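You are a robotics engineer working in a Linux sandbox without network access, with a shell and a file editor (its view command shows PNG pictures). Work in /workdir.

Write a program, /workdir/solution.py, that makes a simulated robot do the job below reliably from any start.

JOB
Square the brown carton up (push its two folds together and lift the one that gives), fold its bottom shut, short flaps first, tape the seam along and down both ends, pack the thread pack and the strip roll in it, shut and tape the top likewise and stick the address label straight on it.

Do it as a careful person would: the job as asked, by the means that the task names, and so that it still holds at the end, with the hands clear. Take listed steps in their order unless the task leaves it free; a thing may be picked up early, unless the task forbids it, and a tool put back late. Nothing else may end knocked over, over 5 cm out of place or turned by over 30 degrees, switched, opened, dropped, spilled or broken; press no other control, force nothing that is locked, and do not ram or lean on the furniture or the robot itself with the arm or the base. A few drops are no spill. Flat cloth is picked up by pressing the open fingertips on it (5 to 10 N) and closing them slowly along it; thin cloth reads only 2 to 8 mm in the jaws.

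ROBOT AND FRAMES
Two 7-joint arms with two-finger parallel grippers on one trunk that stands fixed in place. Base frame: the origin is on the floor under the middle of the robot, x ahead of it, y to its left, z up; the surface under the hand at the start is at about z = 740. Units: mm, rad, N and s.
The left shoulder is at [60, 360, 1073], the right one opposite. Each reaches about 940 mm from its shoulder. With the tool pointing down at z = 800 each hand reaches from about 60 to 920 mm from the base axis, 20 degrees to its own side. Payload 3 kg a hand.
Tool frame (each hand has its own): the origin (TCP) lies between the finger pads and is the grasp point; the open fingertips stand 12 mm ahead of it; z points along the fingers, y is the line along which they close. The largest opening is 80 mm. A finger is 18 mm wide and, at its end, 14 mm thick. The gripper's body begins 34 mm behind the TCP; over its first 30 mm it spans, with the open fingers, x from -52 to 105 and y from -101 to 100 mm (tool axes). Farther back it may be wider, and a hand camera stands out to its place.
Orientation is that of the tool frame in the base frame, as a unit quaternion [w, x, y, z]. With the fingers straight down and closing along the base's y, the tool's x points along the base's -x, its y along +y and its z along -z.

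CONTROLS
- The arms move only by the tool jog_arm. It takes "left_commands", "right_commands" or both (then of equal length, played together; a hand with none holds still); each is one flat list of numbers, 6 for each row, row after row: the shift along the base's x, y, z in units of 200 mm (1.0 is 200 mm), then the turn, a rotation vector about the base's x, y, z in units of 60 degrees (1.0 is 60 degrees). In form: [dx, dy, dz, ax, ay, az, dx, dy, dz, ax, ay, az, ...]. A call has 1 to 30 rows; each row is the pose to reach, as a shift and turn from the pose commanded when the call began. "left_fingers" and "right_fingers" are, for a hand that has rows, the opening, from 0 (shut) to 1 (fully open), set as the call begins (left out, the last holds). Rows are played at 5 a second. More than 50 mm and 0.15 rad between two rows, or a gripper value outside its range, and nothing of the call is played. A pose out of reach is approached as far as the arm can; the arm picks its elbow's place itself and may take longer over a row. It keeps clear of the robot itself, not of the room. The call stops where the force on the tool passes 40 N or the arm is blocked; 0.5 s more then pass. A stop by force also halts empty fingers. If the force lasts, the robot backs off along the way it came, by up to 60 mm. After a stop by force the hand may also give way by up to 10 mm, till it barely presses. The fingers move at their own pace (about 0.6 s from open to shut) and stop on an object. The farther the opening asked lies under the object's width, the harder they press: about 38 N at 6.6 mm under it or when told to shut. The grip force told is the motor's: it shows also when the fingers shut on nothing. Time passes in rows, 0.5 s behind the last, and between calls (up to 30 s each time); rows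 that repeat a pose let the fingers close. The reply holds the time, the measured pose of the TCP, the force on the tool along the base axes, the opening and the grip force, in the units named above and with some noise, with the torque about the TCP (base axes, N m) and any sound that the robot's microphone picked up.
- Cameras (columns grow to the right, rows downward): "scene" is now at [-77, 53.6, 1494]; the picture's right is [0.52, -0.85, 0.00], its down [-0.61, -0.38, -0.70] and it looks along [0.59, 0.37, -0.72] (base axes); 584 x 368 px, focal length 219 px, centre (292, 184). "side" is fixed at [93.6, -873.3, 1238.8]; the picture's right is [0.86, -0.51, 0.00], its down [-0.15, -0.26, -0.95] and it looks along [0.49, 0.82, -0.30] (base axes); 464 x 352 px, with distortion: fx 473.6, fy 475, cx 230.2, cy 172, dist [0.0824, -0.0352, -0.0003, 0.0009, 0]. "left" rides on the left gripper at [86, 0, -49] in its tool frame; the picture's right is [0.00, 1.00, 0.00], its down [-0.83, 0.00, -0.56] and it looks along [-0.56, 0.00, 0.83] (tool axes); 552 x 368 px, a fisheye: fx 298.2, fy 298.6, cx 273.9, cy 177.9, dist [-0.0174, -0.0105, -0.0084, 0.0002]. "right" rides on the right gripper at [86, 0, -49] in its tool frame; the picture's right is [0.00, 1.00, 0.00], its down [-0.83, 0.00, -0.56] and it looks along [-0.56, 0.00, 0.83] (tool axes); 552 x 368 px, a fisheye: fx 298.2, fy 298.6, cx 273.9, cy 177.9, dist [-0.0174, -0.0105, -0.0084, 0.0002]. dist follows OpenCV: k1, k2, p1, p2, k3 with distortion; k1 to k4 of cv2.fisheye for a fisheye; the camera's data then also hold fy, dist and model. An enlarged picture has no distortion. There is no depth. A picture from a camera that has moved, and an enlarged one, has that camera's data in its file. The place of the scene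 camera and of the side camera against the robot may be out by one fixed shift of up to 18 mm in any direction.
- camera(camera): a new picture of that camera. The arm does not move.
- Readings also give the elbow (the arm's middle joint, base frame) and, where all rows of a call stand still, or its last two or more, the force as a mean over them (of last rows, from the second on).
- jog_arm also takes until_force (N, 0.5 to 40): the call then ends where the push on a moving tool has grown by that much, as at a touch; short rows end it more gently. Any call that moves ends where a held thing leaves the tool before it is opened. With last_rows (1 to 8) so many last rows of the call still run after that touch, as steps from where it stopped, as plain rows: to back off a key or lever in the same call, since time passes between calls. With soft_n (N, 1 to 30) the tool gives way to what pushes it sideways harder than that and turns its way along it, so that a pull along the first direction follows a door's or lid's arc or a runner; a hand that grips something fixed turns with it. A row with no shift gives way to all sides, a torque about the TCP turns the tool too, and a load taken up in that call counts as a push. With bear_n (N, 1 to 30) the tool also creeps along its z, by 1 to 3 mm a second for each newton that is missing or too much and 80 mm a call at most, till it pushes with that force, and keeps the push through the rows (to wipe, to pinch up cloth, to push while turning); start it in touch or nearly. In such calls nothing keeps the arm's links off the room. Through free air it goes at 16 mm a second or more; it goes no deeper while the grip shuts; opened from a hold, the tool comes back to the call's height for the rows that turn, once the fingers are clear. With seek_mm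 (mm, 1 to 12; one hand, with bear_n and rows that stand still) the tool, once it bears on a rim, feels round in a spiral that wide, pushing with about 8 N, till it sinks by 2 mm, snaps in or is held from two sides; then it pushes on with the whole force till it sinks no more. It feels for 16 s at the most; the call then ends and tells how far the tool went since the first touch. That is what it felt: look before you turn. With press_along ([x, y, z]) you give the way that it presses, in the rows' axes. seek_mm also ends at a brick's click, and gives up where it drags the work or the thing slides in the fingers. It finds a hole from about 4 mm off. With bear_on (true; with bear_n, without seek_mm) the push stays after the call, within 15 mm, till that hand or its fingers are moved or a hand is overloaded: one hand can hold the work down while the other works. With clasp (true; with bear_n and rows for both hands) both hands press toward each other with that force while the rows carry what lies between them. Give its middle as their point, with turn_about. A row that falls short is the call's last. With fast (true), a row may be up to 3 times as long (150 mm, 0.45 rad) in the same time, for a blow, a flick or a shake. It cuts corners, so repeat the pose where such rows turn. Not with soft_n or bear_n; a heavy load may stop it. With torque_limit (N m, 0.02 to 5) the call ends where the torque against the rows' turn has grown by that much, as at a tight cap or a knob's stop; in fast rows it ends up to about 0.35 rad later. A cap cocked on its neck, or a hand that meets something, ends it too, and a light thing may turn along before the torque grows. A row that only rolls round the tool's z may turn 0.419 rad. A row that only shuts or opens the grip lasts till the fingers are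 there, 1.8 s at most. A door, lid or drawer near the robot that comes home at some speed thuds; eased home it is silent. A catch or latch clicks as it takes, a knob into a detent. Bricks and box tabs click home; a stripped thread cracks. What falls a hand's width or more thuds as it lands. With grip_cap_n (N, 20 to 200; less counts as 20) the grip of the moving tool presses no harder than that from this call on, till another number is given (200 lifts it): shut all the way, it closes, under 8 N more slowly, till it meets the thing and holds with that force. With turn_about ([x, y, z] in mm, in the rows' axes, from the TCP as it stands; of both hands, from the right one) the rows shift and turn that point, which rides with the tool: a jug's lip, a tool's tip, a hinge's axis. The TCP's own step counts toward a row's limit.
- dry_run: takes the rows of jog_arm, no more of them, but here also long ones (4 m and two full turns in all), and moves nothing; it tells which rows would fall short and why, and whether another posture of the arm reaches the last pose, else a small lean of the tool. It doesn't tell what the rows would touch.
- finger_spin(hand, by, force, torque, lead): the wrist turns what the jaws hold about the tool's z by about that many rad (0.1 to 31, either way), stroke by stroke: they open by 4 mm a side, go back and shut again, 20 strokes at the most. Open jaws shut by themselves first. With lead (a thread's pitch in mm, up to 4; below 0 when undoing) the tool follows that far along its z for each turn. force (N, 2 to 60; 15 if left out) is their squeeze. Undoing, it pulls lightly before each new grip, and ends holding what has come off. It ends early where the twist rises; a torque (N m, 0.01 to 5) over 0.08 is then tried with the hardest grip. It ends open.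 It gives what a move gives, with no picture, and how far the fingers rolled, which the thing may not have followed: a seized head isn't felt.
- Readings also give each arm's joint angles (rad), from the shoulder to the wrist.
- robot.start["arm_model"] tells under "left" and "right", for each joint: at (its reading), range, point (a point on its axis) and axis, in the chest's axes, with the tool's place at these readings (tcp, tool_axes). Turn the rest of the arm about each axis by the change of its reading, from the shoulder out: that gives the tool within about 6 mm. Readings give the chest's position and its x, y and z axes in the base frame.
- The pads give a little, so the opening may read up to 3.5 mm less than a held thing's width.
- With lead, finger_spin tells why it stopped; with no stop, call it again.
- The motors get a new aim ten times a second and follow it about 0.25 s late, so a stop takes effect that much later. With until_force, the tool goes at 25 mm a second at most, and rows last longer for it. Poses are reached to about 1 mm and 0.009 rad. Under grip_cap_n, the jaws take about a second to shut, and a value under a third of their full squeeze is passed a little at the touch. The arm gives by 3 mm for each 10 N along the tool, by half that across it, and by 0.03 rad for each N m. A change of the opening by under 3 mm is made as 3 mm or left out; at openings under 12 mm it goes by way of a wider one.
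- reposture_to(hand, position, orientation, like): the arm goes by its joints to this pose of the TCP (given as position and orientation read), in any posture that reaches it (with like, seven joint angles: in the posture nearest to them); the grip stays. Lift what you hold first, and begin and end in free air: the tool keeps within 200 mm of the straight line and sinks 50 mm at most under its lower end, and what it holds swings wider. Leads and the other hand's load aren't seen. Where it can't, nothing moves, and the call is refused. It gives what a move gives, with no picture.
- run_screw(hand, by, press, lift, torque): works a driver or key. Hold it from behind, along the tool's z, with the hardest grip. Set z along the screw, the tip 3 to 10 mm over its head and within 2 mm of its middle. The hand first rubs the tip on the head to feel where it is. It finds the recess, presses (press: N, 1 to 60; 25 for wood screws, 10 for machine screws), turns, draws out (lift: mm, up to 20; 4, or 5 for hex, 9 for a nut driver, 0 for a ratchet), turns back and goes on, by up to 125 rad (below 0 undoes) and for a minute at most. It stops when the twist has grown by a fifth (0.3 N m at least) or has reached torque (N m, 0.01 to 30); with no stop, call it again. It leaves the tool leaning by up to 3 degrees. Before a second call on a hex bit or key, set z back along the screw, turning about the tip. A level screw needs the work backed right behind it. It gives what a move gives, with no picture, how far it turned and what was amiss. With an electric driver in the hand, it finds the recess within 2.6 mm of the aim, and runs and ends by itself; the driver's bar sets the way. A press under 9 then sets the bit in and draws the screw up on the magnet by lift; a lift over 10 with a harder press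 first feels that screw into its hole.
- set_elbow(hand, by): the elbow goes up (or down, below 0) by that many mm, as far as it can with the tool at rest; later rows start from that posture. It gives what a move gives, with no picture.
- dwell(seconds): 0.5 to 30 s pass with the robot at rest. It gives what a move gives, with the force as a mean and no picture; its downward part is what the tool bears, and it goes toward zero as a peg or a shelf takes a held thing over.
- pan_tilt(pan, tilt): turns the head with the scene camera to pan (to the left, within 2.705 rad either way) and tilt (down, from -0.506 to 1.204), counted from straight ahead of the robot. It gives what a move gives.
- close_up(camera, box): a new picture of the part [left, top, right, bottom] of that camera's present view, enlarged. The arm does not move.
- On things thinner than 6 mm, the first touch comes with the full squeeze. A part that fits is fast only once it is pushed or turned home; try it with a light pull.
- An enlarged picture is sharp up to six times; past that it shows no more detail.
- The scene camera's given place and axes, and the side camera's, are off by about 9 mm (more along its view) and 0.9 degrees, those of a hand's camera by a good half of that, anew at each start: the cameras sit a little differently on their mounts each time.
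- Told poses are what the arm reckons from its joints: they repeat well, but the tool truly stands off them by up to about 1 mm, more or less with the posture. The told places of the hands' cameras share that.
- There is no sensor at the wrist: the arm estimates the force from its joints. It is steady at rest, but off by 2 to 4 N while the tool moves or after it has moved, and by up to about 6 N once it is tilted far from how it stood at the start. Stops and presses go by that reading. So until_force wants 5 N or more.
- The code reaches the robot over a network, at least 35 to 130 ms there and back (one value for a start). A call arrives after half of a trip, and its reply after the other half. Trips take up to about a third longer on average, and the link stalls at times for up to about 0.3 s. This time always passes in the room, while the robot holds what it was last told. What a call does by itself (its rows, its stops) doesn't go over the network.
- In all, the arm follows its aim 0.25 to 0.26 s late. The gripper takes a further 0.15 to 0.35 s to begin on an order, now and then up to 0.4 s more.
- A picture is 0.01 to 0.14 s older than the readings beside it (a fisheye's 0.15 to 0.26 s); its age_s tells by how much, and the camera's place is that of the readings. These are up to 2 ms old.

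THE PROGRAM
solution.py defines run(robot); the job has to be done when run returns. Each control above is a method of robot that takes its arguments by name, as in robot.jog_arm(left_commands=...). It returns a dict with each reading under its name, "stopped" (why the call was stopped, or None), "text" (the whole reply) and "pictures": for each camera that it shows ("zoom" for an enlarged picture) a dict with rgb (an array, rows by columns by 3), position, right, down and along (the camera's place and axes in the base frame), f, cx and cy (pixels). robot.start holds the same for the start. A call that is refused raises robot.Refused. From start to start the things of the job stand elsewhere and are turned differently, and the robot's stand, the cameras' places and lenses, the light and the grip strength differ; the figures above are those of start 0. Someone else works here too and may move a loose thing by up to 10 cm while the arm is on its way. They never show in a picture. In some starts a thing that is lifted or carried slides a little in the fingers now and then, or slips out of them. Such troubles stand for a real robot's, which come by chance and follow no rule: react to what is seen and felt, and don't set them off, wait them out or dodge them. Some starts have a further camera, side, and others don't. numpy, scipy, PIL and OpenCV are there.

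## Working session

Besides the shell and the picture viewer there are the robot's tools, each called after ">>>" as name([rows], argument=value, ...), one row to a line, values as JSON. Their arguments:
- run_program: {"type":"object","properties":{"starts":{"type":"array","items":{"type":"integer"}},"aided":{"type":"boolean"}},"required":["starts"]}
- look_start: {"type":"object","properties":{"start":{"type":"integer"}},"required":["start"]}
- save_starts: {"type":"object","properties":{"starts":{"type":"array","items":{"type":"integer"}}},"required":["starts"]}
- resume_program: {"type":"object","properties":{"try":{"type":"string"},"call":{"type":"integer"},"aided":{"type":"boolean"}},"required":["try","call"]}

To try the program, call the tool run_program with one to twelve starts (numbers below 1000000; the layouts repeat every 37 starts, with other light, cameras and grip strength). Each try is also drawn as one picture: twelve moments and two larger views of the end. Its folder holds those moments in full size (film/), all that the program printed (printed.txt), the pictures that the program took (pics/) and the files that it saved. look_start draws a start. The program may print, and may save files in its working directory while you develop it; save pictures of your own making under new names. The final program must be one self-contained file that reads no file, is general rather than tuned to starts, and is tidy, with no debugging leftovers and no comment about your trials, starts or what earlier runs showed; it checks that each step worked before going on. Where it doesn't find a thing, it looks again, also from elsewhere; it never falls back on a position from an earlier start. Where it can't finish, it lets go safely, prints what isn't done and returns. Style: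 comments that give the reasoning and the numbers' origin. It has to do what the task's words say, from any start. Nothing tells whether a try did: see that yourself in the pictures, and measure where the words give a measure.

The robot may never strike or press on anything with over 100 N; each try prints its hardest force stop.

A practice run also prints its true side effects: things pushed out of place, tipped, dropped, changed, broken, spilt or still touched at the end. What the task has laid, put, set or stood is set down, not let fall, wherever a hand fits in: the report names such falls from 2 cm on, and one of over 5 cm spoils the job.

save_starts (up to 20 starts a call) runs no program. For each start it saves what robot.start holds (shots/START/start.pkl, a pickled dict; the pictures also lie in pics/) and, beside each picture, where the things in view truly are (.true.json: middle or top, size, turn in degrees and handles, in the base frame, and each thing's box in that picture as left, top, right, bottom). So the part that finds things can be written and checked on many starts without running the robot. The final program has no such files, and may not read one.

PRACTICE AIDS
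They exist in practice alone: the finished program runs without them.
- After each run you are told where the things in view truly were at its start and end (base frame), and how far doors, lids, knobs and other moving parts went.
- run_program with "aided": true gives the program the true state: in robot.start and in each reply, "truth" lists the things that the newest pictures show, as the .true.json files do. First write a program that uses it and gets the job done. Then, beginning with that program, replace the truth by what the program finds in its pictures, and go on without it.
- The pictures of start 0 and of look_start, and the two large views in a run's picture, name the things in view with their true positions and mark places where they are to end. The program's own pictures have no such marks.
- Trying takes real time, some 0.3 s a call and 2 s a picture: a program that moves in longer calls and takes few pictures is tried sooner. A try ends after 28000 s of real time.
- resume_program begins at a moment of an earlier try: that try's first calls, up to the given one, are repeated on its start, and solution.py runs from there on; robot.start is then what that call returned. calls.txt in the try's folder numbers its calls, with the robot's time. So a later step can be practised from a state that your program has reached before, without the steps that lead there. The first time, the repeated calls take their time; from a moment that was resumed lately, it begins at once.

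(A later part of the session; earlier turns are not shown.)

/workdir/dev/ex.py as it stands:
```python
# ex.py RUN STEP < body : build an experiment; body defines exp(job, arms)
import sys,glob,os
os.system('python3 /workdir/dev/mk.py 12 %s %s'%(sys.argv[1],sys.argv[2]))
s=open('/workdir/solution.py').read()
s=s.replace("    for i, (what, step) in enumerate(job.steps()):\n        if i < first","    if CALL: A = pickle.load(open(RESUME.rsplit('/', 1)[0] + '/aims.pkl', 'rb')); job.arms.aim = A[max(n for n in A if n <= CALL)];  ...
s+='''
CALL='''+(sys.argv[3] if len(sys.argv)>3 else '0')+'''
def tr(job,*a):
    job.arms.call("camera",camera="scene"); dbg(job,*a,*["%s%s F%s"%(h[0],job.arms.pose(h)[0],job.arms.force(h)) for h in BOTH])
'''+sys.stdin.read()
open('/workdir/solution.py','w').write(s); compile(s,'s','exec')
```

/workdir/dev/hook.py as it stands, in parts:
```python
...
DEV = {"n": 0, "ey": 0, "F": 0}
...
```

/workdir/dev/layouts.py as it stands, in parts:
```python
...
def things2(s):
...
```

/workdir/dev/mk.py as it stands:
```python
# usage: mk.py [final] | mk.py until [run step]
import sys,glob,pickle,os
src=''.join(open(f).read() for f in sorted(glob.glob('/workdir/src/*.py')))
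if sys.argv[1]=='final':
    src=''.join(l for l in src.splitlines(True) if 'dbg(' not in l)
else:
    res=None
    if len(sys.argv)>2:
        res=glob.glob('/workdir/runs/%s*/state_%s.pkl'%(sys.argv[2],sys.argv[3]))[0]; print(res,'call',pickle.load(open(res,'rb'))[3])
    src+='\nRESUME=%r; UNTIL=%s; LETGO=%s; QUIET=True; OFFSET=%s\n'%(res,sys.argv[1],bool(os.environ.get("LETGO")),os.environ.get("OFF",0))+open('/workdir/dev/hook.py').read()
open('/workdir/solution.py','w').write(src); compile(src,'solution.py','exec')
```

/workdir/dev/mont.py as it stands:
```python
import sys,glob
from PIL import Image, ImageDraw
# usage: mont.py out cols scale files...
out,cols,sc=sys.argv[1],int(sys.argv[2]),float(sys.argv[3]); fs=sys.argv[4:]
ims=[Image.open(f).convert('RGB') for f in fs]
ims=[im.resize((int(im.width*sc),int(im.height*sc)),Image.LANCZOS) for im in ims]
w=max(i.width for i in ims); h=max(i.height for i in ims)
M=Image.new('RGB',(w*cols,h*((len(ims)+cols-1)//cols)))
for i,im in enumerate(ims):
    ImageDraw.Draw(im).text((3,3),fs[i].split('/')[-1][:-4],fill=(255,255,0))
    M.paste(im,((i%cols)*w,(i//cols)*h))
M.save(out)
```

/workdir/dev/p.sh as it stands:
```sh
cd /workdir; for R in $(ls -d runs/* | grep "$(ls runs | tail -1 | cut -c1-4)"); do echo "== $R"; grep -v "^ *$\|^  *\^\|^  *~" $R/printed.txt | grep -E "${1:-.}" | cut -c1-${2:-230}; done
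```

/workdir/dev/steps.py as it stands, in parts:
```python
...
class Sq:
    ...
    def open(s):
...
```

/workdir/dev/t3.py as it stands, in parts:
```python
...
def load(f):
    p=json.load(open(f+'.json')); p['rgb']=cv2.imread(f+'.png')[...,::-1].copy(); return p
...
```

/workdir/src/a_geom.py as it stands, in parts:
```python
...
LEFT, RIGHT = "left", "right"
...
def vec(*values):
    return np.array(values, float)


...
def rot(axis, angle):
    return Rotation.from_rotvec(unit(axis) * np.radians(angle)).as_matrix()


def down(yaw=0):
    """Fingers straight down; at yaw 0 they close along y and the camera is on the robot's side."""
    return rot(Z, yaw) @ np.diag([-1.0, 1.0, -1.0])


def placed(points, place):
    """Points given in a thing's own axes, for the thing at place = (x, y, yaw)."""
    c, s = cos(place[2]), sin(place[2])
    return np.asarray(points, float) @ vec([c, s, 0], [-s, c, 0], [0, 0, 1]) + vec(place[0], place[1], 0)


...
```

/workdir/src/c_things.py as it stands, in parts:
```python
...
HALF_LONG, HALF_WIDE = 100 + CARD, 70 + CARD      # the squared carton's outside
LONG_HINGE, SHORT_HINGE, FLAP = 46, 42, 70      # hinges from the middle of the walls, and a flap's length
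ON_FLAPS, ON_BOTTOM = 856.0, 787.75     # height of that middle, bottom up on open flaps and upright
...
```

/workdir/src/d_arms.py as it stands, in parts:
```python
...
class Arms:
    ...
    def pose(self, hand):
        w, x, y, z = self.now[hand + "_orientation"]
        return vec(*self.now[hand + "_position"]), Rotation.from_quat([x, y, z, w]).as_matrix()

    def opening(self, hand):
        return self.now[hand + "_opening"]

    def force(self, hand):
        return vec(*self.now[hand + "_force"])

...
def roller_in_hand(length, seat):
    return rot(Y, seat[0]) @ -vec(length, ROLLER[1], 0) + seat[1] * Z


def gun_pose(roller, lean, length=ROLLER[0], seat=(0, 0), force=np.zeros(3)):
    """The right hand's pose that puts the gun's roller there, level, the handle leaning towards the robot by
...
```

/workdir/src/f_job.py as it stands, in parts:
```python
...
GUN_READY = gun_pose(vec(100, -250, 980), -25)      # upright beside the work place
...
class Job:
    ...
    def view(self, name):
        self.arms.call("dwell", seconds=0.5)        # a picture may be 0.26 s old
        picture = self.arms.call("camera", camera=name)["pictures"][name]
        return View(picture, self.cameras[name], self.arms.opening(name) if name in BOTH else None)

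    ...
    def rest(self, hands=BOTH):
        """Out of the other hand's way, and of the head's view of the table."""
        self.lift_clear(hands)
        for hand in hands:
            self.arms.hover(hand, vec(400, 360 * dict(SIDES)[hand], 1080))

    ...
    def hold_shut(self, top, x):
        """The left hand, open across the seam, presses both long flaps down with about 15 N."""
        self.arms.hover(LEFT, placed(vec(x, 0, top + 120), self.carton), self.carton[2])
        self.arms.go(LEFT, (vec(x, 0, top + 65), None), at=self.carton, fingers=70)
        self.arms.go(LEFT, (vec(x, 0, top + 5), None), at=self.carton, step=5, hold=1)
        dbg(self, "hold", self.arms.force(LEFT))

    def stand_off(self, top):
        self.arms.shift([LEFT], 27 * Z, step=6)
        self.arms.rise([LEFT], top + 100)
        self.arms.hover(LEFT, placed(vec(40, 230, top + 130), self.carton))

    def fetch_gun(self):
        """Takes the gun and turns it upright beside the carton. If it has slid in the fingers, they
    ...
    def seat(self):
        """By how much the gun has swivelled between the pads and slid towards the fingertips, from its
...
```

```bash
cd /workdir; sh dev/p.sh "seat|FAILED|roll \(|tape \[|SLIP" 108
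```

```text
== runs/094_start14
  #304 seat [ 1.   2.   0.3 -2.6] 0.93 || C [452.0, 133.0, 856.0] y-180.0 t90 bbf:49 bw:91 fbf:49 ftf:0 lbf:
  #309 seat [ 1.   1.9 -0.  -1.9] 0.93 || C [452.0, 131.0, 856.0] y-180.0 t90 bbf:90 btf:1 bw:91 fbf:90 ftf:
  #310 roll (133.0, 60, -15) [-0.1  0.3 -0.3] shift 4.0 L 172.0 [-0.7 -5.4 -5.2] -0.18 22.1 0 || C [452.0, 1
  #311 roll (119.0, -42, -20) [0.7 0.3 0. ] shift 4.0 L 172.0 [-0.8 -5.  -4.7] -0.21 22.1 0 || C [452.0, 131
  #312 roll (112.0, -42, -22) [-4.5  0.5  2.2] shift 4.0 L 172.0 [ 2.4 -5.5 -4.6] -0.66 22.1 1 || C [452.0, 
  #313 roll (112.0, -42, -22) [-2.3 -0.1  2.1] shift -0.5 L 172.0 [ 4.2 -5.7 -4.1] -0.8 22.3 1 || C [452.0, 
  #314 roll (112.0, -42, -22) [ 0.5 -0.4 -0.5] shift -2.8 L 172.0 [ 4.5 -6.  -4.5] -0.88 22.7 1 || C [452.0,
  #315 roll (112.0, -22, -22) [-0.4 -0.4  0.9] shift -2.3 L 172.0 [ 0.4 -6.8 -4.9] -0.57 22.7 1 || C [452.0,
  #316 roll (112.0, -3, -22) [-0.3 -0.6 -0. ] shift -2.5 L 172.0 [ 2.4 -5.6 -5.5] -0.76 22.7 1 || C [452.0, 
  #317 roll (92, 18, -15) [ 0.1 -0.6 -0.3] shift -2.5 L 172.0 [-1.1 -5.6 -5.9] -0.25 22.1 1 || C [452.0, 131
  #318 roll (75, 12, -15) [2.5 0.5 0.7] shift -2.5 L 172.0 [ 0.2 -5.3  2.3] 0.36 22.3 2 || C [452.0, 131.0, 
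  #322 roll (55, 12, 5) [-2.1  0.4 -0.2] shift -2.5 L 172.0 [ 0.1 -5.3  2.2] 0.02 22.7 2 || C [452.0, 132.0,
  #323 roll (10, 12, 12) [ 0.9  0.2 -0.9] shift -2.4 L 171.9 [-1.1 -6.   3.4] -0.17 22.1 3 || C [452.0, 132.
  #324 roll (-40, 12, 12) [ 0.7  0.3 -0.2] shift -2.2 L 171.3 [ 0.8 -4.   2. ] -0.22 22.1 5 || C [452.0, 132
  #325 roll (-70, 12, 25) [-1.1  0.6 -1.3] shift -2.2 L 171.2 [-1.6 -4.4  2.8] -0.26 22.1 7 || C [452.0, 132
  #326 roll (-90, 12, 42) [-2.4 -0.4 -2.5] shift -2.2 L 171.2 [ 0.3 -4.7  0. ] -0.27 22.1 8 || C [452.0, 132
  #330 roll (-101, 12, 45) [-3.7 -0.3 -3.6] shift -2.2 L 171.2 [-0.9 -5.2  0.8] -0.37 22.1 8 || C [452.0, 13
  #332 roll (-122, -13, 62) [-0.3 -0.6 -0.2] shift -2.2 L 171.2 [ 0.1 -5.3 -4.9] 0.06 22.1 8 || C [452.0, 13
  #333 roll (-112.0, -13, 62) [ 0.3  0.2 -1.7] shift -4.2 L 171.2 [-4.1 -5.1 -5.2] 0.37 22.7 9 || C [453.0, 
  #334 roll (-112.0, -28, 56) [-0.5 -0.4 -2. ] shift -3.9 L 171.2 [-3.6 -5.4 -4.6] 0.41 22.9 9 || C [453.0, 
  #335 roll (-112.0, -42, 50) [-0.2  0.2 -1.6] shift -4.2 L 171.2 [-3.  -5.6 -4.4] 0.48 22.9 9 || C [453.0, 
  #336 roll (-112.0, -42, 46) [-1.4 -0.4 -1.7] shift -4.3 L 171.2 [-1.9 -5.2 -4.7] 0.19 22.9 0 || C [452.0, 
  #337 roll (-112.0, -42, 42) [-1.4 -1.2 -1.4] shift -4.3 L 171.2 [-1.6 -5.5 -5.5] 0.05 22.9 0 || C [452.0, 
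  #338 roll (-137.0, -42, 42) [ 0.1 -0.9  0.3] shift -4.3 L 171.2 [-0.4 -5.1 -6.1] 0.09 22.9 0 || C [452.0, 
  #365 tape [[17 15 15 13 12 11 11 11  9  9 10 10 11 12 12 13 14 15 16 16]] ||
  #365 tape [[9 3 0 0 0 0 0 0 0 0 0]] ||
  #367 tape [[18 17 18 18 18 19 19 17 18 18 17 18 17 17 18 19 19 19 19 18]] ||
  #367 tape [[15 16 15 11  8  3  0  1  2  2  1]] ||
FAILED tape the bottom the tape doesn't hold the flaps @ 368
```

```bash
cd /workdir; grep -E "roll \(|tape \[|seat" runs/078_start14/printed.txt | cut -c1-112; diff <(sed -n '/def tape(self/,/# -----/p' runs/078_start14/solution.py) <(sed -n '/def tape(self/,/# -----/p' src/f_job.py) | cut -c1-160; grep -l "tape \[" runs/*_start14/printed.txt
```

```text
  #271 seat 206.275 151.225 || C [451.0, 133.0, 856.0] y-180.0 t90 fbf:49 lbf:93 rbf:92 rw:89
6a7
>         seated = arms.opening(RIGHT)
9c10
<         def roll(*points, step=5):
---
>         def roll(*points, step=5, turn=3):
11,14c12,18
<             arms.go(RIGHT, *(gun_pose(vec(x + shift, 0, top + up), lean, length, *push) for x, up, lean, *push in points),
<                     at=self.carton, step=step, turn=3, hold=1)
<             position, turn = arms.pose(RIGHT)
<             roller = position - turn @ vec(length, ROLLER[1], 0) - placed(vec(points[-1][0] + shift, 0, top + points[-1][1]), self.carton)
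---
>             arms.go(RIGHT, *(gun_pose(vec(x + shift, 0, top + up), lean, length, seat, *push) for x, up, lean, *push in points),
>                     at=self.carton, step=step, turn=turn, hold=1)
>             (x, up, _, *push), (position, axes) = points[-1], arms.pose(RIGHT)
>             lever = axes @ roller_in_hand(length, seat)
>             # A weak grip is levered open: the handle then turns in it by the extra opening over the fingers' 18.
>             give = max(arms.opening(RIGHT) - seated - 0.2, 0) / 18 * np.sign(np.cross(lever, sum(push, np.zeros(3)))[1])
>             roller = position + rot(Y, np.degrees(give)) @ lever - placed(vec(x + shift, 0, top + up), self.carton)
29,34c33,46
<         arms.go(RIGHT, gun_pose(vec(end + 25, 0, top + 60), -15), at=self.carton)
<         arms.go(RIGHT, gun_pose(vec(end + 19, 0, top - deep), -15), gun_pose(vec(end + 11, 0, top - deep), -20),
<                 at=self.carton, step=10, turn=4)
<         lean_on((end, -deep, -22, 6 * far))
<         shift += 0.5 * roll((end, -22, -22, 6 * far))[0]
<         roll((end, -3, -22, 6 * far))
---
>         arms.heard = ""
>         for attempt in range(3):
>             seat = self.seat() + (OFFSET, 0)
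>             roll((end + 21, 60, -15), step=40, turn=8)
>             roll((end + 15, -deep, -15), (end + 7, -deep, -20), step=10, turn=4)
>             lean_on((end, -deep, -22, (6 + attempt) * far))
>             shift += 0.5 * roll((end, -22, -22, 6 * far))[0]
>             roll((end, -3, -22, 6 * far))
>             if "rip" in arms.heard:
>                 break
>             roll((end + 15, -3, -15), (end + 21, 60, -15), step=10)
>             shift += 2
>         else:
>             raise Trouble("the tape doesn't stick to the carton's end")
runs/092_start14/printed.txt
runs/094_start14/printed.txt
```

```bash
cd /workdir; python3 - <<'E'
import sys; sys.path.insert(0,'/workdir/dev')
from layouts import things2
import numpy as np
for s in range(37):
    t=things2(s).get('carton leaflet')
    if t: print(s,[int(v) for v in t['centre'][:2]],[int(v) for v in t['size']],int(t['yaw']),end=' | ')
E
python3 dev/ex.py 090_start14 5 <<'E'
def exp(job, arms):
    top = ON_FLAPS + LONG_HINGE + 1.75
    job.rest(); job.fetch_gun(); job.hold_shut(top, -67); seat=job.seat(); end=HALF_LONG+8.5
    def go(*pts,step=5,turn=3,tag=""):
        arms.heard=""
        arms.go(RIGHT,*(gun_pose(vec(x,0,top+up),lean,172,seat,f*X) for x,up,lean,f in pts),at=job.carton,step=step,turn=turn,hold=1)
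        if tag: print("  #%d T"%DEV["n"],tag,pts[-1],arms.force(RIGHT),arms.now["right_torque"][1],arms.opening(RIGHT),"rips",arms.heard.count("rip"))
    go((end+25,60,-15,0),step=40,turn=8)
    for lean,d0,d1,step in ((-22,2,12,5),(-22,6,6,2),(-10,2,10,5),(-40,2,2,5),(-40,2,10,5),(-55,2,2,5),(-65,2,2,5)):
        print("TRY",lean,d0,d1,step)
        go((end+25,20,lean,0),(end+14,-50,lean,0),step=15,turn=5,tag="free")
        go((end-d0,-50,lean,6),step=3,tag="press")
        go((end-(d0+d1)/2,-27,lean,6),step=step,tag="half")
        go((end-d1,-4,lean,6),step=step,tag="top")
        go((end+20,-4,lean,0),step=5)
    print(" "*3000)
E
```

```text
0 [1016, -9] [420, 193, 265] -93 | 1 [984, -55] [420, 193, 265] -90 | 2 [894, -76] [420, 193, 265] -90 | 3 [894, -20] [420, 193, 265] -90 | 4 [890, -20] [420, 193, 265] -90 | 5 [885, -20] [420, 193, 265] -90 | 6 [975, 44] [420, 193, 265] -91 | 7 [890, -20] [420, 193, 265] -90 | 8 [940, -20] [420, 193, 265] -90 | 9 [942, -11] [420, 193, 265] -91 | 10 [924, -36] [420, 193, 265] -90 | 11 [948, -20] [420, 193, 265] -90 | 12 [890, -20] [420, 193, 265] -90 | 13 [844, -33] [420, 193, 265] -79 | 14 [953, -44] [420, 193, 265] -93 | 15 [782, -50] [420, 193, 265] -92 | 16 [958, -10] [420, 193, 265] -92 | 17 [890, -20] [420, 193, 265] -90 | 18 [930, 63] [420, 193, 265] -89 | 19 [831, -20] [420, 193, 265] -90 | 20 [879, -84] [420, 193, 265] -89 | 21 [918, -70] [420, 193, 265] -93 | 22 [962, 37] [420, 193, 265] -91 | 23 [942, -20] [420, 193, 265] -90 | 24 [921, -20] [420, 193, 265] -90 | 25 [810, -59] [420, 193, 265] -92 | 26 [884, -55] [420, 193, 265] -90 | 27 [871, -55] [420, 193, 265] -88 | 28 [800, -20] [420, 193, 265] -90 | 29 [984, -5] [420, 193, 265] -90 | 30 [834, -20] [420, 193, 265] -90 | 31 [890, -20] [420, 193, 265] -90 | 32 [1034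, -5] [420, 193, 265] -90 | 33 [865, 7] [420, 193, 265] -100 | 34 [862, -20] [420, 193, 265] -90 | 35 [883, -20] [420, 193, 265] -90 | 36 [866, 16] [420, 193, 265] -86 | /workdir/runs/090_start14/state_5.pkl call 286
```

>>> resume_program(try="090_start14", call=286, aided=true)

```text
start 14: the program crashed; ended at 572 s after 24 calls; force stops 0; side effects: swap carton back bottom is still touched; swap carton front bottom is still touched; picture: runs/095_start14/film.png
truly, at the start (base frame, mm): brown carton middle [636.0, 53.0, 742.0], turned -67.0 degrees; thread pack middle [633.0, 261.0, 765.0], turned 146.0 degrees; brown carton inside top [600.0, 37.0, 813.0], turned -67.0 degrees; strip roll middle [536.0, 391.0, 765.0], turned -3.0 degrees; address label middle [789.0, 267.0, 815.0], turned -63.0 degrees; brown carton back bottom flap middle [615.0, -108.0, 751.0], turned to 0.0 degrees (shut 90.0, open 0.0); brown carton right bottom flap middle [630.0, -134.0, 744.0], turned to -0.0 degrees (shut 90.0, open 0.0); brown carton back wall middle [690.0, -76.0, 751.0], turned to 178.0 degrees (shut 90.0, open 0.0); brown carton front bottom flap middle [561.0, 21.0, 742.0], turned to 0.0 degrees (shut 90.0, open 0.0); brown carton left bottom flap middle [553.0, 51.0, 748.0], turned to 0.0 degrees (shut 90.0, open 0.0); brown carton right wall middle [702.0, -104.0, 744.0], turned to 2.0 degrees (shut 90.0, open 0.0); brown carton left wall middle [625.0, 80.0, 748.0], turned to 2.0 degrees (shut 90.0, open 0.0); brown carton back top flap middle [765.0, -45.0, 751.0], turned to 0.0 degrees (shut 90.0, open 0.0); brown carton right top flap middle [773.0, -74.0, 744.0], turned to -0.0 degrees (shut 90.0, open 0.0); brown carton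 left top flap middle [696.0, 110.0, 748.0], turned to 0.0 degrees (shut 90.0, open 0.0); brown carton front top flap middle [711.0, 84.0, 742.0], turned to 0.0 degrees (shut 90.0, open 0.0)
truly, at the end (base frame, mm): brown carton middle [452.0, 131.0, 856.0], turned -180.0 degrees; thread pack middle [656.0, 373.0, 765.0], turned 180.0 degrees; strip roll middle [535.0, 405.0, 765.0], turned 11.0 degrees; address label middle [789.0, 267.0, 815.0], turned -63.0 degrees; brown carton right bottom flap middle [384.0, 58.0, 898.0], turned to 90.2 degrees (shut 90.0, open 0.0); brown carton right wall middle [348.0, 59.0, 856.0], turned to 88.3 degrees (shut 90.0, open 0.0); brown carton back bottom flap middle [448.0, 23.0, 905.0], turned to 85.2 degrees (shut 90.0, open 0.0); brown carton front bottom flap middle [452.0, 96.0, 905.0], turned to 85.6 degrees (shut 90.0, open 0.0); brown carton back wall middle [449.0, -12.0, 856.0], turned to 91.7 degrees (shut 90.0, open 0.0); brown carton left bottom flap middle [517.0, 61.0, 894.0], turned to 96.4 degrees (shut 90.0, open 0.0); brown carton right top flap middle [348.0, 59.0, 779.0], turned to -0.0 degrees (shut 90.0, open 0.0); brown carton back top flap middle [449.0, -12.0, 775.0], turned to 0.8 degrees (shut 90.0, open 0.0); brown carton front top flap middle [452.0, 131.0, 775.0], turned to 0.0 degrees (shut 90.0, open 0.0); brown carton left wall middle [552.0, 60.0, 856.0], turned to 88.3 degrees (shut 90.0, open 0.0); brown carton left top flap middle [552.0, 60.0, 779.0], turned to 0.2 degrees (shut 90.0, open 0.0); red tape gun middle [754.0, 159.0, 769.0], turned 140.0 degrees
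truly, parts that move: brown carton back bottom flap turns from 90 (shut) to 0 (open) degrees: 0 at the start, 0 to 90.4 on the way, 85.2 at the end; brown carton right bottom flap turns from 90 (shut) to 0 (open) degrees: -0 at the start, -0 to 92.2 on the way, 90.2 at the end; brown carton back wall turns from 90 (shut) to 0 (open) degrees: 178 at the start, 91.5 to 178 on the way, 91.7 at the end; brown carton front bottom flap turns from 90 (shut) to 0 (open) degrees: 0 at the start, 0 to 90.5 on the way, 85.6 at the end; brown carton left bottom flap turns from 90 (shut) to 0 (open) degrees: 0 at the start, 0 to 96.4 on the way, 96.4 at the end; brown carton right wall turns from 90 (shut) to 0 (open) degrees: 2 at the start, 2 to 88.5 on the way, 88.3 at the end; brown carton left wall turns from 90 (shut) to 0 (open) degrees: 2 at the start, 2 to 88.5 on the way, 88.3 at the end; brown carton back top flap turns from 90 (shut) to 0 (open) degrees: 0 at the start, -0.1 to 0.8 on the way, 0.8 at the end
  #292 spot tape gun [ 687.  -424.6   15. ] lie0 tilt0 share 0.98 err [0.6 0.8 1. ]
  #296 spot tape gun [ 687.8 -425.5   14.7] lie0 tilt0 share 0.96 err [ 1.4 -0.   0.7]
  #304 seat [ 1.4  1.7  0.3 -1.9] 0.85 || C [452.0, 133.0, 856.0] y-180.0 t90 bbf:49 bw:91 fbf:49 ftf:0 lbf:96 ltf:0 rbf:90 rtf:0 rw:88
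  #307 hold [-3.   1.3 17.8] || C [452.0, 132.0, 856.0] y-180.0 t90
  #309 seat [ 1.4  2.1 -0.2 -1.7] 0.88 || C [452.0, 132.0, 856.0] y-180.0 t90 bbf:90 btf:0 bw:91 fbf:90 ftf:0 lbf:96 ltf:0 rbf:92 rtf:0 rw:88
  #310 jog_arm heard: thud | stopped in row 8 (right hand): the held thing left the tool; the commanded pose is now the measured one
Traceback (most recent call last):
  File "solution.py", line 1703, in run
    return exp(job, job.arms)
  File "solution.py", line 1738, in exp
    go((end+25,60,-15,0),step=40,turn=8)
    ~~^^^^^^^^^^^^^^^^^^^^^^^^^^^^^^^^^^
  File "solution.py", line 1736, in go
    arms.go(RIGHT,*(gun_pose(vec(x,0,top+up),lean,172,seat,f*X) for x,up,lean,f in pts),at=job.carton,step=step,turn=turn,hold=1)
    ~~~~~~~^^^^^^^^^^^^^^^^^^^^^^^^^^^^^^^^^^^^^^^^^^^^^^^^^^^^^^^^^^^^^^^^^^^^^^^^^^^^^^^^^^^^^^^^^^^^^^^^^^^^^^^^^^^^^^^^^^^^^^
  File "solution.py", line 426, in go
    return self.move(*({hand: pose} for pose in poses), **options)
           ~~~~~~~~~^^^^^^^^^^^^^^^^^^^^^^^^^^^^^^^^^^^^^^^^^^^^^^
  File "solution.py", line 1642, in new
    try: return old(self, *a, **k)
                ~~~^^^^^^^^^^^^^^^
  File "solution.py", line 418, in move
    raise Trouble(reply["stopped"])
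<run_path>.Trouble: stopped in row 8 (right hand): the held thing left the tool; the commanded pose is now the measured one
```

```bash
cd /workdir; sh dev/p.sh "TRY| T |SLIP|Trouble|Error|REFUSED|stopped|heard" 108
```

```text
== runs/095_start14
  #310 jog_arm heard: thud | stopped in row 8 (right hand): the held thing left the tool; the commanded pose
    raise Trouble(reply["stopped"])
<run_path>.Trouble: stopped in row 8 (right hand): the held thing left the tool; the commanded pose is now t
```

>>> resume_program(try="090_start14", call=286, aided=true)

```text
start 14: the program ran to its end; ended at 644 s after 59 calls; force stops 0; side effects: swap carton back bottom is still touched; swap carton front bottom is still touched; swap gun is still touched; picture: runs/096_start14/film.png
truly, at the start (base frame, mm): brown carton middle [636.0, 53.0, 742.0], turned -67.0 degrees; thread pack middle [633.0, 261.0, 765.0], turned 146.0 degrees; brown carton inside top [600.0, 37.0, 813.0], turned -67.0 degrees; strip roll middle [536.0, 391.0, 765.0], turned -3.0 degrees; address label middle [789.0, 267.0, 815.0], turned -63.0 degrees; brown carton back bottom flap middle [615.0, -108.0, 751.0], turned to 0.0 degrees (shut 90.0, open 0.0); brown carton right bottom flap middle [630.0, -134.0, 744.0], turned to -0.0 degrees (shut 90.0, open 0.0); brown carton back wall middle [690.0, -76.0, 751.0], turned to 178.0 degrees (shut 90.0, open 0.0); brown carton front bottom flap middle [561.0, 21.0, 742.0], turned to 0.0 degrees (shut 90.0, open 0.0); brown carton left bottom flap middle [553.0, 51.0, 748.0], turned to 0.0 degrees (shut 90.0, open 0.0); brown carton right wall middle [702.0, -104.0, 744.0], turned to 2.0 degrees (shut 90.0, open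 0.0); brown carton left wall middle [625.0, 80.0, 748.0], turned to 2.0 degrees (shut 90.0, open 0.0); brown carton back top flap middle [765.0, -45.0, 751.0], turned to 0.0 degrees (shut 90.0, open 0.0); brown carton right top flap middle [773.0, -74.0, 744.0], turned to -0.0 degrees (shut 90.0, open 0.0); brown carton left top flap middle [696.0, 110.0, 748.0], turned to 0.0 degrees (shut 90.0, open 0.0); brown carton front top flap middle [711.0, 84.0, 742.0], turned to 0.0 degrees (shut 90.0, open 0.0)
truly, at the end (base frame, mm): brown carton middle [452.0, 131.0, 856.0], turned -180.0 degrees; thread pack middle [656.0, 373.0, 765.0], turned 180.0 degrees; strip roll middle [535.0, 405.0, 765.0], turned 11.0 degrees; address label middle [789.0, 267.0, 815.0], turned -63.0 degrees; brown carton right bottom flap middle [384.0, 59.0, 898.0], turned to 90.6 degrees (shut 90.0, open 0.0); brown carton right wall middle [348.0, 59.0, 856.0], turned to 88.4 degrees (shut 90.0, open 0.0); red tape gun middle [728.0, 63.0, 901.0], turned -178.0 degrees; brown carton back bottom flap middle [449.0, 23.0, 902.0], turned to 90.4 degrees (shut 90.0, open 0.0); brown carton front bottom flap middle [452.0, 96.0, 902.0], turned to 90.4 degrees (shut 90.0, open 0.0); brown carton back wall middle [449.0, -12.0, 856.0], turned to 91.6 degrees (shut 90.0, open 0.0); brown carton left bottom flap middle [517.0, 61.0, 894.0], turned to 96.3 degrees (shut 90.0, open 0.0); brown carton right top flap middle [348.0, 59.0, 779.0], turned to -0.0 degrees (shut 90.0, open 0.0); brown carton back top flap middle [449.0, -12.0, 775.0], turned to 0.7 degrees (shut 90.0, open 0.0); brown carton front top flap middle [452.0, 132.0, 775.0], turned to -0.1 degrees (shut 90.0, open 0.0);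 brown carton left wall middle [552.0, 60.0, 856.0], turned to 88.4 degrees (shut 90.0, open 0.0); brown carton left top flap middle [552.0, 60.0, 779.0], turned to 0.6 degrees (shut 90.0, open 0.0)
truly, parts that move: brown carton back bottom flap turns from 90 (shut) to 0 (open) degrees: 0 at the start, 0 to 90.4 on the way, 90.4 at the end; brown carton right bottom flap turns from 90 (shut) to 0 (open) degrees: -0 at the start, -0 to 90.6 on the way, 90.6 at the end; brown carton back wall turns from 90 (shut) to 0 (open) degrees: 178 at the start, 91.5 to 178 on the way, 91.6 at the end; brown carton front bottom flap turns from 90 (shut) to 0 (open) degrees: 0 at the start, 0 to 90.4 on the way, 90.4 at the end; brown carton left bottom flap turns from 90 (shut) to 0 (open) degrees: 0 at the start, 0 to 96.4 on the way, 96.3 at the end; brown carton right wall turns from 90 (shut) to 0 (open) degrees: 2 at the start, 2 to 88.5 on the way, 88.4 at the end; brown carton left wall turns from 90 (shut) to 0 (open) degrees: 2 at the start, 2 to 88.5 on the way, 88.4 at the end; brown carton back top flap turns from 90 (shut) to 0 (open) degrees: 0 at the start, -0.1 to 0.9 on the way, 0.7 at the end
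```

```bash
cd /workdir; sh dev/p.sh "TRY| T |SLIP|Trouble|Error|REFUSED|stopped|heard" 108
```

```text
== runs/096_start14
TRY -22 2 12 5
  #311 T free (126.0, -50, -22, 0) [-0.6 -5.8 -4.8] -0.2 22.1 rips 0
  #312 T press (110.0, -50, -22, 6) [ 4.4 -5.3 -4.5] -0.75 22.3 rips 0
  #313 T half (105.0, -27, -22, 6) [ 4.2 -6.4 -4.4] -0.84 23.1 rips 1
  #314 T top (100.0, -4, -22, 6) [ 3.5 -5.9 -5.4] -0.77 23.7 rips 1
TRY -22 6 6 2
  #316 jog_arm heard: snap
  #316 T free (126.0, -50, -22, 0) [-1.8 -5.5 -4.8] -0.27 22.1 rips 0
  #317 T press (106.0, -50, -22, 6) [ 2.5 -5.4 -5. ] -0.77 23.1 rips 0
  #318 T half (106.0, -27, -22, 6) [ 1.  -5.5 -5.8] -0.7 23.1 rips 0
  #319 T top (106.0, -4, -22, 6) [ 1.8 -5.6 -5.6] -0.65 23.1 rips 0
TRY -10 2 10 5
  #321 T free (126.0, -50, -10, 0) [-0.8 -4.5 -4.6] -0.2 22.1 rips 0
  #322 T press (110.0, -50, -10, 6) [ 3.7 -4.3 -5.2] -0.82 22.5 rips 0
  #323 T half (106.0, -27, -10, 6) [ 3.5 -4.3 -5.8] -0.86 22.9 rips 0
  #324 T top (102.0, -4, -10, 6) [ 1.9 -5.1 -4.9] -0.86 23.3 rips 1
TRY -40 2 2 5
  #326 jog_arm heard: snap
  #326 T free (126.0, -50, -40, 0) [-1.9 -4.8 -6.2] -0.19 22.1 rips 0
  #327 T press (110.0, -50, -40, 6) [ 3.8 -5.3 -5. ] -0.84 23.1 rips 0
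  #328 T half (110.0, -27, -40, 6) [ 3.2 -6.2 -5.2] -0.69 23.1 rips 1
  #329 T top (110.0, -4, -40, 6) [ 3.4 -6.2 -4.9] -0.72 23.3 rips 0
TRY -40 2 10 5
  #331 jog_arm heard: snap
  #331 T free (126.0, -50, -40, 0) [-1.4 -4.  -4. ] -0.34 22.1 rips 0
  #332 T press (110.0, -50, -40, 6) [ 4.4 -4.7 -4.5] -0.79 23.1 rips 0
  #333 T half (106.0, -27, -40, 6) [ 4.1 -5.5 -4.8] -0.78 23.7 rips 0
  #334 T top (102.0, -4, -40, 6) [ 2.9 -5.1 -5.6] -0.77 24.6 rips 1
TRY -55 2 2 5
  #336 T free (126.0, -50, -55, 0) [ 0.3 -5.6 -4.5] -0.39 22.1 rips 0
  #337 T press (110.0, -50, -55, 6) [ 5.7 -4.6 -4.3] -0.87 24.4 rips 0
  #338 T half (110.0, -27, -55, 6) [ 4.4 -5.8 -5.2] -0.81 24.8 rips 0
  #339 T top (110.0, -4, -55, 6) [ 2.7 -5.3 -5.2] -0.65 24.8 rips 1
TRY -65 2 2 5
  #341 T free (126.0, -50, -65, 0) [-0.5 -5.2 -4.5] -0.33 23.1 rips 0
  #342 T press (110.0, -50, -65, 6) [ 8.8 -6.4 -4.6] -0.91 25.4 rips 0
  #343 T half (110.0, -27, -65, 6) [ 4.9 -6.4 -5.8] -0.93 26.0 rips 0
  #344 T top (110.0, -4, -65, 6) [ 5.6 -5.2 -5.4] -0.82 26.0 rips 0
```

```bash
cd /workdir; grep -h "measure" runs/090_start14/printed.txt | tail -1 | cut -c1-150; python3 dev/ex.py 090_start14 5 <<'E'
def exp(job, arms):
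    top = ON_FLAPS + LONG_HINGE + 1.75
    job.rest(); job.fetch_gun(); job.hold_shut(top, -67); seat=job.seat(); end=HALF_LONG+8.5
    def go(*pts,step=5,turn=3,tag="",y=0,yaw=0):
        arms.heard=""
        def P(x,up,lean,f):
            p,R=gun_pose(vec(0,0,0),lean,172,seat,f*X); return rot(Z,yaw)@p+vec(x,y,top+up),rot(Z,yaw)@R
        arms.go(RIGHT,*(P(*p) for p in pts),at=job.carton,step=step,turn=turn,hold=1)
        if tag: print("  #%d T"%DEV["n"],tag,pts[-1],arms.force(RIGHT),arms.now["right_torque"][1],arms.opening(RIGHT),"rips",arms.heard.count("rip"))
    go((end+25,60,-15,0),step=30,turn=8)
    for y,yaw in ((-48,-2),(0,-4),(48,2)):
        print("TRY",y,yaw); k=dict(y=y,yaw=yaw); lean=-22
        go((end+25,20,lean,0),(end+14,-70,lean,0),step=15,turn=5,tag="free",**k)
        go((end-2,-70,lean,6),step=3,tag="press",**k)
        go((end-2,-37,lean,6),tag="half",**k)
        go((end-2,-4,lean,6),tag="top",**k)
        go((end+20,-4,lean,0),(end+25,-40,lean,0),step=5,tag="off",**k)
    go((end+25,60,-15,0),step=20); arms.go(RIGHT,GUN_READY,at=job.bench,step=30); job.stand_off(top)
    arms.go(LEFT,(vec(0,150,top+140),down(-90)),at=job.carton-(0,0,58)); job.view(LEFT)
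    print(" "*3000)
E
```

```text
  #286 measure [450.6  61.2   0.6  90.   90.   48.6  49.5] share 0.87 || C [452.0, 133.0, 856.0] y-180.0 t90 bbf:49 btf:0 bw:91 fbf:49 ftf:0 lbf:96 lt
/workdir/runs/090_start14/state_5.pkl call 286
```

>>> resume_program(try="090_start14", call=286, aided=true)

```text
start 14: the program ran to its end; ended at 627 s after 47 calls; force stops 0; side effects: swap gun is still touched; picture: runs/097_start14/film.png
truly, at the start (base frame, mm): brown carton middle [636.0, 53.0, 742.0], turned -67.0 degrees; thread pack middle [633.0, 261.0, 765.0], turned 146.0 degrees; brown carton inside top [600.0, 37.0, 813.0], turned -67.0 degrees; strip roll middle [536.0, 391.0, 765.0], turned -3.0 degrees; address label middle [789.0, 267.0, 815.0], turned -63.0 degrees; brown carton back bottom flap middle [615.0, -108.0, 751.0], turned to 0.0 degrees (shut 90.0, open 0.0); brown carton right bottom flap middle [630.0, -134.0, 744.0], turned to -0.0 degrees (shut 90.0, open 0.0); brown carton back wall middle [690.0, -76.0, 751.0], turned to 178.0 degrees (shut 90.0, open 0.0); brown carton front bottom flap middle [561.0, 21.0, 742.0], turned to 0.0 degrees (shut 90.0, open 0.0); brown carton left bottom flap middle [553.0, 51.0, 748.0], turned to 0.0 degrees (shut 90.0, open 0.0); brown carton right wall middle [702.0, -104.0, 744.0], turned to 2.0 degrees (shut 90.0, open 0.0); brown carton left wall middle [625.0, 80.0, 748.0], turned to 2.0 degrees (shut 90.0, open 0.0); brown carton back top flap middle [765.0, -45.0, 751.0], turned to 0.0 degrees (shut 90.0, open 0.0); brown carton right top flap middle [773.0, -74.0, 744.0], turned to -0.0 degrees (shut 90.0, open 0.0); brown carton left top flap middle [696.0, 110.0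, 748.0], turned to 0.0 degrees (shut 90.0, open 0.0); brown carton front top flap middle [711.0, 84.0, 742.0], turned to 0.0 degrees (shut 90.0, open 0.0)
truly, at the end (base frame, mm): brown carton middle [451.0, 133.0, 856.0], turned -179.0 degrees; thread pack middle [656.0, 373.0, 765.0], turned 180.0 degrees; brown carton inside top [452.0, 61.0, 896.0], turned -179.0 degrees; strip roll middle [535.0, 405.0, 765.0], turned 11.0 degrees; address label middle [789.0, 267.0, 815.0], turned -63.0 degrees; red tape gun middle [659.0, -189.0, 1082.0], turned 180.0 degrees; brown carton front bottom flap middle [452.0, 104.0, 923.0], turned to 53.3 degrees (shut 90.0, open 0.0); brown carton left bottom flap middle [516.0, 63.0, 894.0], turned to 96.3 degrees (shut 90.0, open 0.0); brown carton left wall middle [552.0, 62.0, 856.0], turned to 88.1 degrees (shut 90.0, open 0.0); brown carton back bottom flap middle [448.0, 18.0, 923.0], turned to 53.2 degrees (shut 90.0, open 0.0); brown carton right bottom flap middle [384.0, 60.0, 898.0], turned to 90.1 degrees (shut 90.0, open 0.0); brown carton back wall middle [448.0, -11.0, 856.0], turned to 91.9 degrees (shut 90.0, open 0.0); brown carton left top flap middle [552.0, 62.0, 779.0], turned to 0.1 degrees (shut 90.0, open 0.0); brown carton front top flap middle [451.0, 133.0, 775.0], turned to 0.5 degrees (shut 90.0, open 0.0); brown carton right wall middle [348.0, 60.0, 856.0], turned to 88.1 degrees (shut 90.0, open 0.0); brown carton back top flap middle [448.0, -11.0, 775.0], turned to 0.2 degrees (shut 90.0, open 0.0)
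truly, parts that move: brown carton back bottom flap turns from 90 (shut) to 0 (open) degrees: 0 at the start, 0 to 90.4 on the way, 53.2 at the end; brown carton right bottom flap turns from 90 (shut) to 0 (open) degrees: -0 at the start, -0 to 90.9 on the way, 90.1 at the end; brown carton back wall turns from 90 (shut) to 0 (open) degrees: 178 at the start, 91.5 to 178 on the way, 91.9 at the end; brown carton front bottom flap turns from 90 (shut) to 0 (open) degrees: 0 at the start, 0 to 90.4 on the way, 53.3 at the end; brown carton left bottom flap turns from 90 (shut) to 0 (open) degrees: 0 at the start, 0 to 96.4 on the way, 96.3 at the end; brown carton right wall turns from 90 (shut) to 0 (open) degrees: 2 at the start, 2 to 88.5 on the way, 88.1 at the end; brown carton left wall turns from 90 (shut) to 0 (open) degrees: 2 at the start, 2 to 88.5 on the way, 88.1 at the end; brown carton back top flap turns from 90 (shut) to 0 (open) degrees: 0 at the start, -0.1 to 0.6 on the way, 0.2 at the end
```

```bash
cd /workdir; sh dev/p.sh "seat|TRY| T |SLIP|Trouble|Error|REFUSED|stopped|heard" 108; d=$(ls -d runs/* | tail -1); python3 dev/mont.py dev/m.png 1 1.8 $(ls $d/pics/*.png | tail -1)
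```

```text
== runs/097_start14
  #304 seat [ 1.1  1.1  0.3 -1.1] 0.88 || C [452.0, 133.0, 856.0] y-180.0 t90 bbf:49 bw:91 fbf:49 ftf:0 lbf:
  #309 seat [ 1.   1.1 -0.3 -1.5] 0.88 || C [452.0, 132.0, 856.0] y-180.0 t90 bbf:90 btf:0 bw:91 fbf:90 ftf:
TRY -48 -2
  #311 T free (126.0, -70, -22, 0) [-0.5 -5.1 -4.3] -0.2 22.1 rips 0
  #312 T press (110.0, -70, -22, 6) [ 3.  -5.2 -5.4] -0.78 22.3 rips 0
  #313 T half (110.0, -37, -22, 6) [ 2.3 -5.9 -4.6] -0.68 22.3 rips 0
  #314 T top (110.0, -4, -22, 6) [ 2.1 -5.5 -4.3] -0.67 22.3 rips 0
  #315 T off (137.0, -40, -22, 0) [-1.8 -5.9 -5. ] -0.25 22.1 rips 0
TRY 0 -4
  #316 T free (126.0, -70, -22, 0) [-1.2 -4.4 -5.1] -0.13 22.1 rips 0
  #317 T press (110.0, -70, -22, 6) [ 3.5 -4.9 -5.2] -0.77 22.5 rips 0
  #318 T half (110.0, -37, -22, 6) [ 1.9 -4.  -5.3] -0.65 22.7 rips 0
  #319 T top (110.0, -4, -22, 6) [ 2.4 -4.9 -5.9] -0.71 22.7 rips 0
  #320 T off (137.0, -40, -22, 0) [-0.9 -4.9 -4.6] -0.25 22.1 rips 0
TRY 48 2
  #321 T free (126.0, -70, -22, 0) [-1.4 -5.1 -5. ] -0.19 22.1 rips 0
  #322 T press (110.0, -70, -22, 6) [ 4.6 -4.1 -5.7] -0.82 22.7 rips 0
  #323 T half (110.0, -37, -22, 6) [ 2.7 -5.  -6.2] -0.67 22.7 rips 0
  #324 T top (110.0, -4, -22, 6) [ 2.9 -5.2 -5.3] -0.61 22.7 rips 0
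  #325 T off (137.0, -40, -22, 0) [ 0.1 -5.7 -4.3] -0.15 22.1 rips 0
```

View /workdir/dev/m.png

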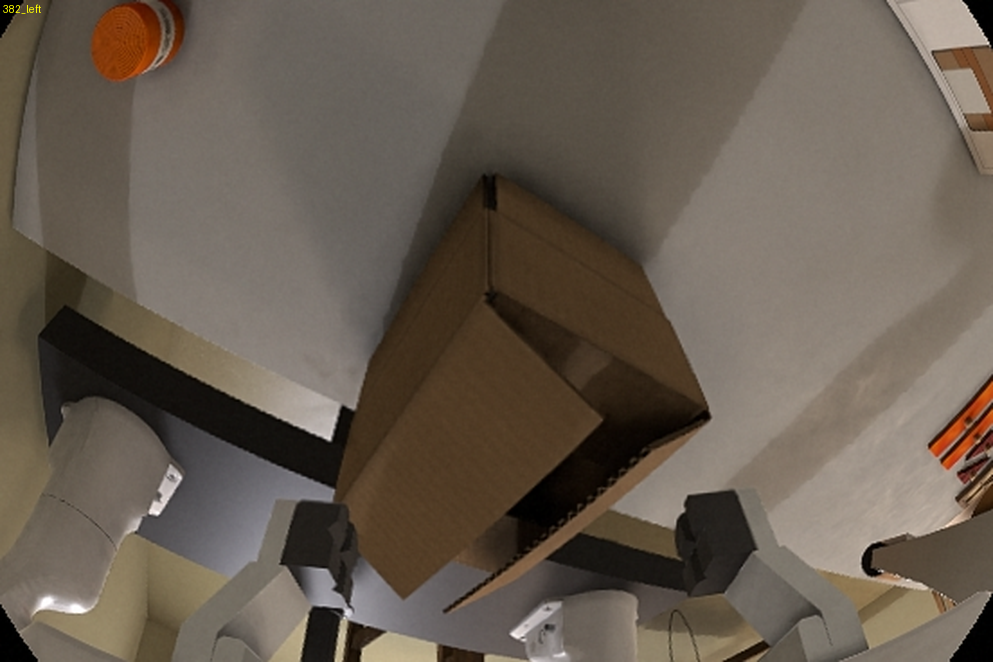

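```bash
cd /workdir; grep -E "roll \(112" runs/090_start27/printed.txt | head -5 | cut -c1-110; python3 dev/ex.py 090_start27 5 <<'E'
def exp(job, arms):
    top = ON_FLAPS + LONG_HINGE + 1.75
    job.rest(); job.fetch_gun(); job.hold_shut(top, -67); seat=job.seat()*0; end=HALF_LONG+8.5
    def go(*pts,step=5,turn=3,tag="",y=0,yaw=0):
        arms.heard=""
        def P(x,up,lean,f):
            p,R=gun_pose(vec(0,0,0),lean,172,seat,f*X); return rot(Z,yaw)@p+vec(x,y,top+up),rot(Z,yaw)@R
        arms.go(RIGHT,*(P(*p) for p in pts),at=job.carton,step=step,turn=turn,hold=1)
        p,R=arms.pose(RIGHT); r=p+R@roller_in_hand(172,seat)-placed(vec(pts[-1][0],0,top+pts[-1][1]),job.carton)
        if tag: print("  #%d T"%DEV["n"],tag,"%.1f"%r[0],arms.force(RIGHT),arms.now["right_torque"][1],arms.opening(RIGHT),"rips",arms.heard.count("rip"),"snap"*("snap" in arms.heard))
        return r[0]
    go((end+25,60,-15,0),step=30,turn=8); lean=-22
    go((end+25,20,lean,0),(end+14,-64,lean,0),step=15,turn=5,tag="free")
    for _ in range(4): end+=go((end,-64,lean,6),step=3,tag="find")
    print("end",end)
    for f,yaw in ((6,0),(6,2),(6,-2),(6,4),(6,-4),(4,0),(3,0),(2,0),(1,0),(9,4),(9,-4)):
        print("TRY",f,yaw); k=dict(yaw=yaw)
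        go((end,-64,lean,f),step=3,tag="press",**k)
        go((end,-4,lean,f),tag="top",**k)
        go((end+20,-4,lean,0),(end+25,-40,lean,0),(end+12,-64,lean,0),step=10,tag="off",**k)
    print(" "*3000)
E
```

```text
  #308 roll (112.0, -42, -22) [-5.   0.4  2.7] shift 4.0 L 178.0 [ 2.7 -3.6 -1. ] -0.5 22.0 1 || C [455.0, 130
  #309 roll (112.0, -42, -22) [ 0.1 -0.4  1.1] shift -1.0 L 178.0 [ 6.2 -3.5 -0.8] -0.93 22.0 1 || C [455.0, 1
  #310 roll (112.0, -22, -22) [-0.5 -1.3  1.3] shift -1.0 L 178.0 [ 6.9 -2.7 -1.3] -0.94 22.0 2 || C [455.0, 1
  #311 roll (112.0, -3, -22) [-0.4 -0.8  1.7] shift -1.2 L 178.0 [ 6.6 -3.5 -1.1] -0.95 22.0 3 || C [455.0, 13
  #519 roll (112.0, -42, -22) [-4.5 -0.3  3. ] shift 4.0 L 178.0 [ 4.  -2.6 -0.8] -0.5 22.0 1 || C [449.0, 136
/workdir/runs/090_start27/state_5.pkl call 282
```

```bash
cd /workdir; python3 -c "
import pickle;print(pickle.load(open('runs/090_start27/state_5.pkl','rb'))[3])"
```

```text
282
```

>>> resume_program(try="090_start27", call=282, aided=true)

```text
start 27: the program ran to its end; ended at 636 s after 62 calls; force stops 0; side effects: swap carton back bottom is still touched; swap carton front bottom is still touched; swap gun is still touched; picture: runs/098_start27/film.png
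truly, at the start (base frame, mm): brown carton middle [540.0, 24.0, 742.0], turned -66.0 degrees; thread pack middle [612.0, 226.0, 765.0], turned 165.0 degrees; brown carton inside top [504.0, 8.0, 813.0], turned -66.0 degrees; strip roll middle [421.0, 191.0, 765.0], turned 92.0 degrees; address label middle [734.0, 256.0, 815.0], turned -93.0 degrees; brown carton back wall middle [597.0, -104.0, 751.0], turned to 178.0 degrees (shut 90.0, open 0.0); brown carton right wall middle [609.0, -132.0, 744.0], turned to 2.0 degrees (shut 90.0, open 0.0); brown carton back top flap middle [671.0, -71.0, 751.0], turned to 0.0 degrees (shut 90.0, open 0.0); brown carton back bottom flap middle [522.0, -137.0, 751.0], turned to 0.0 degrees (shut 90.0, open 0.0); brown carton right top flap middle [680.0, -100.0, 744.0], turned to -0.0 degrees (shut 90.0, open 0.0); brown carton right bottom flap middle [538.0, -163.0, 744.0], turned to -0.0 degrees (shut 90.0, open 0.0); brown carton front top flap middle [615.0, 57.0, 742.0], turned to 0.0 degrees (shut 90.0, open 0.0); brown carton front bottom flap middle [466.0, -8.0, 742.0], turned to 0.0 degrees (shut 90.0, open 0.0); carton leaflet middle [871.0, -55.0, 873.0], turned -88.0 degrees; brown carton left wall middle [528.0, 52.0, 748.0], turned to 2.0 degrees (shut 90.0, open 0.0); brown carton left top flap middle [599.0, 83.0, 748.0], turned to 0.0 degrees (shut 90.0, open 0.0)
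truly, at the end (base frame, mm): brown carton middle [455.0, 131.0, 856.0], turned 179.0 degrees; thread pack middle [608.0, 306.0, 765.0], turned 90.0 degrees; brown carton inside top [454.0, 59.0, 896.0], turned 179.0 degrees; strip roll middle [534.0, 403.0, 765.0], turned 107.0 degrees; address label middle [734.0, 256.0, 815.0], turned -93.0 degrees; brown carton right bottom flap middle [386.0, 59.0, 895.0], turned to 94.5 degrees (shut 90.0, open 0.0); red tape gun middle [678.0, 48.0, 948.0], turned 176.0 degrees; brown carton right wall middle [350.0, 61.0, 856.0], turned to 88.6 degrees (shut 90.0, open 0.0); brown carton back bottom flap middle [450.0, 23.0, 902.0], turned to 90.5 degrees (shut 90.0, open 0.0); brown carton front bottom flap middle [454.0, 95.0, 902.0], turned to 90.4 degrees (shut 90.0, open 0.0); brown carton back wall middle [449.0, -12.0, 856.0], turned to 91.4 degrees (shut 90.0, open 0.0); brown carton left bottom flap middle [518.0, 59.0, 897.0], turned to 91.6 degrees (shut 90.0, open 0.0); brown carton right top flap middle [350.0, 61.0, 779.0], turned to 0.0 degrees (shut 90.0, open 0.0); brown carton back top flap middle [449.0, -12.0, 775.0], turned to 0.5 degrees (shut 90.0, open 0.0); brown carton front top flap middle [455.0, 131.0, 775.0], turned to -0.0 degrees (shut 90.0, open 0.0); brown carton left wall middle [554.0, 58.0, 856.0], turned to 88.6 degrees (shut 90.0, open 0.0)
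truly, parts that move: brown carton back wall turns from 90 (shut) to 0 (open) degrees: 178 at the start, 46.1 to 178 on the way, 91.4 at the end; brown carton right wall turns from 90 (shut) to 0 (open) degrees: 2 at the start, 2 to 133.9 on the way, 88.6 at the end; brown carton back top flap turns from 90 (shut) to 0 (open) degrees: 0 at the start, -0.2 to 0.6 on the way, 0.5 at the end; brown carton back bottom flap turns from 90 (shut) to 0 (open) degrees: 0 at the start, -0.1 to 90.5 on the way, 90.5 at the end; brown carton right top flap turns from 90 (shut) to 0 (open) degrees: -0 at the start, -0 to -0 on the way, 0 at the end; brown carton right bottom flap turns from 90 (shut) to 0 (open) degrees: -0 at the start, -0 to 167.8 on the way, 94.5 at the end; brown carton front top flap turns from 90 (shut) to 0 (open) degrees: 0 at the start, -0.1 to 0.5 on the way, -0 at the end; brown carton front bottom flap turns from 90 (shut) to 0 (open) degrees: 0 at the start, 0 to 90.4 on the way, 90.4 at the end
```

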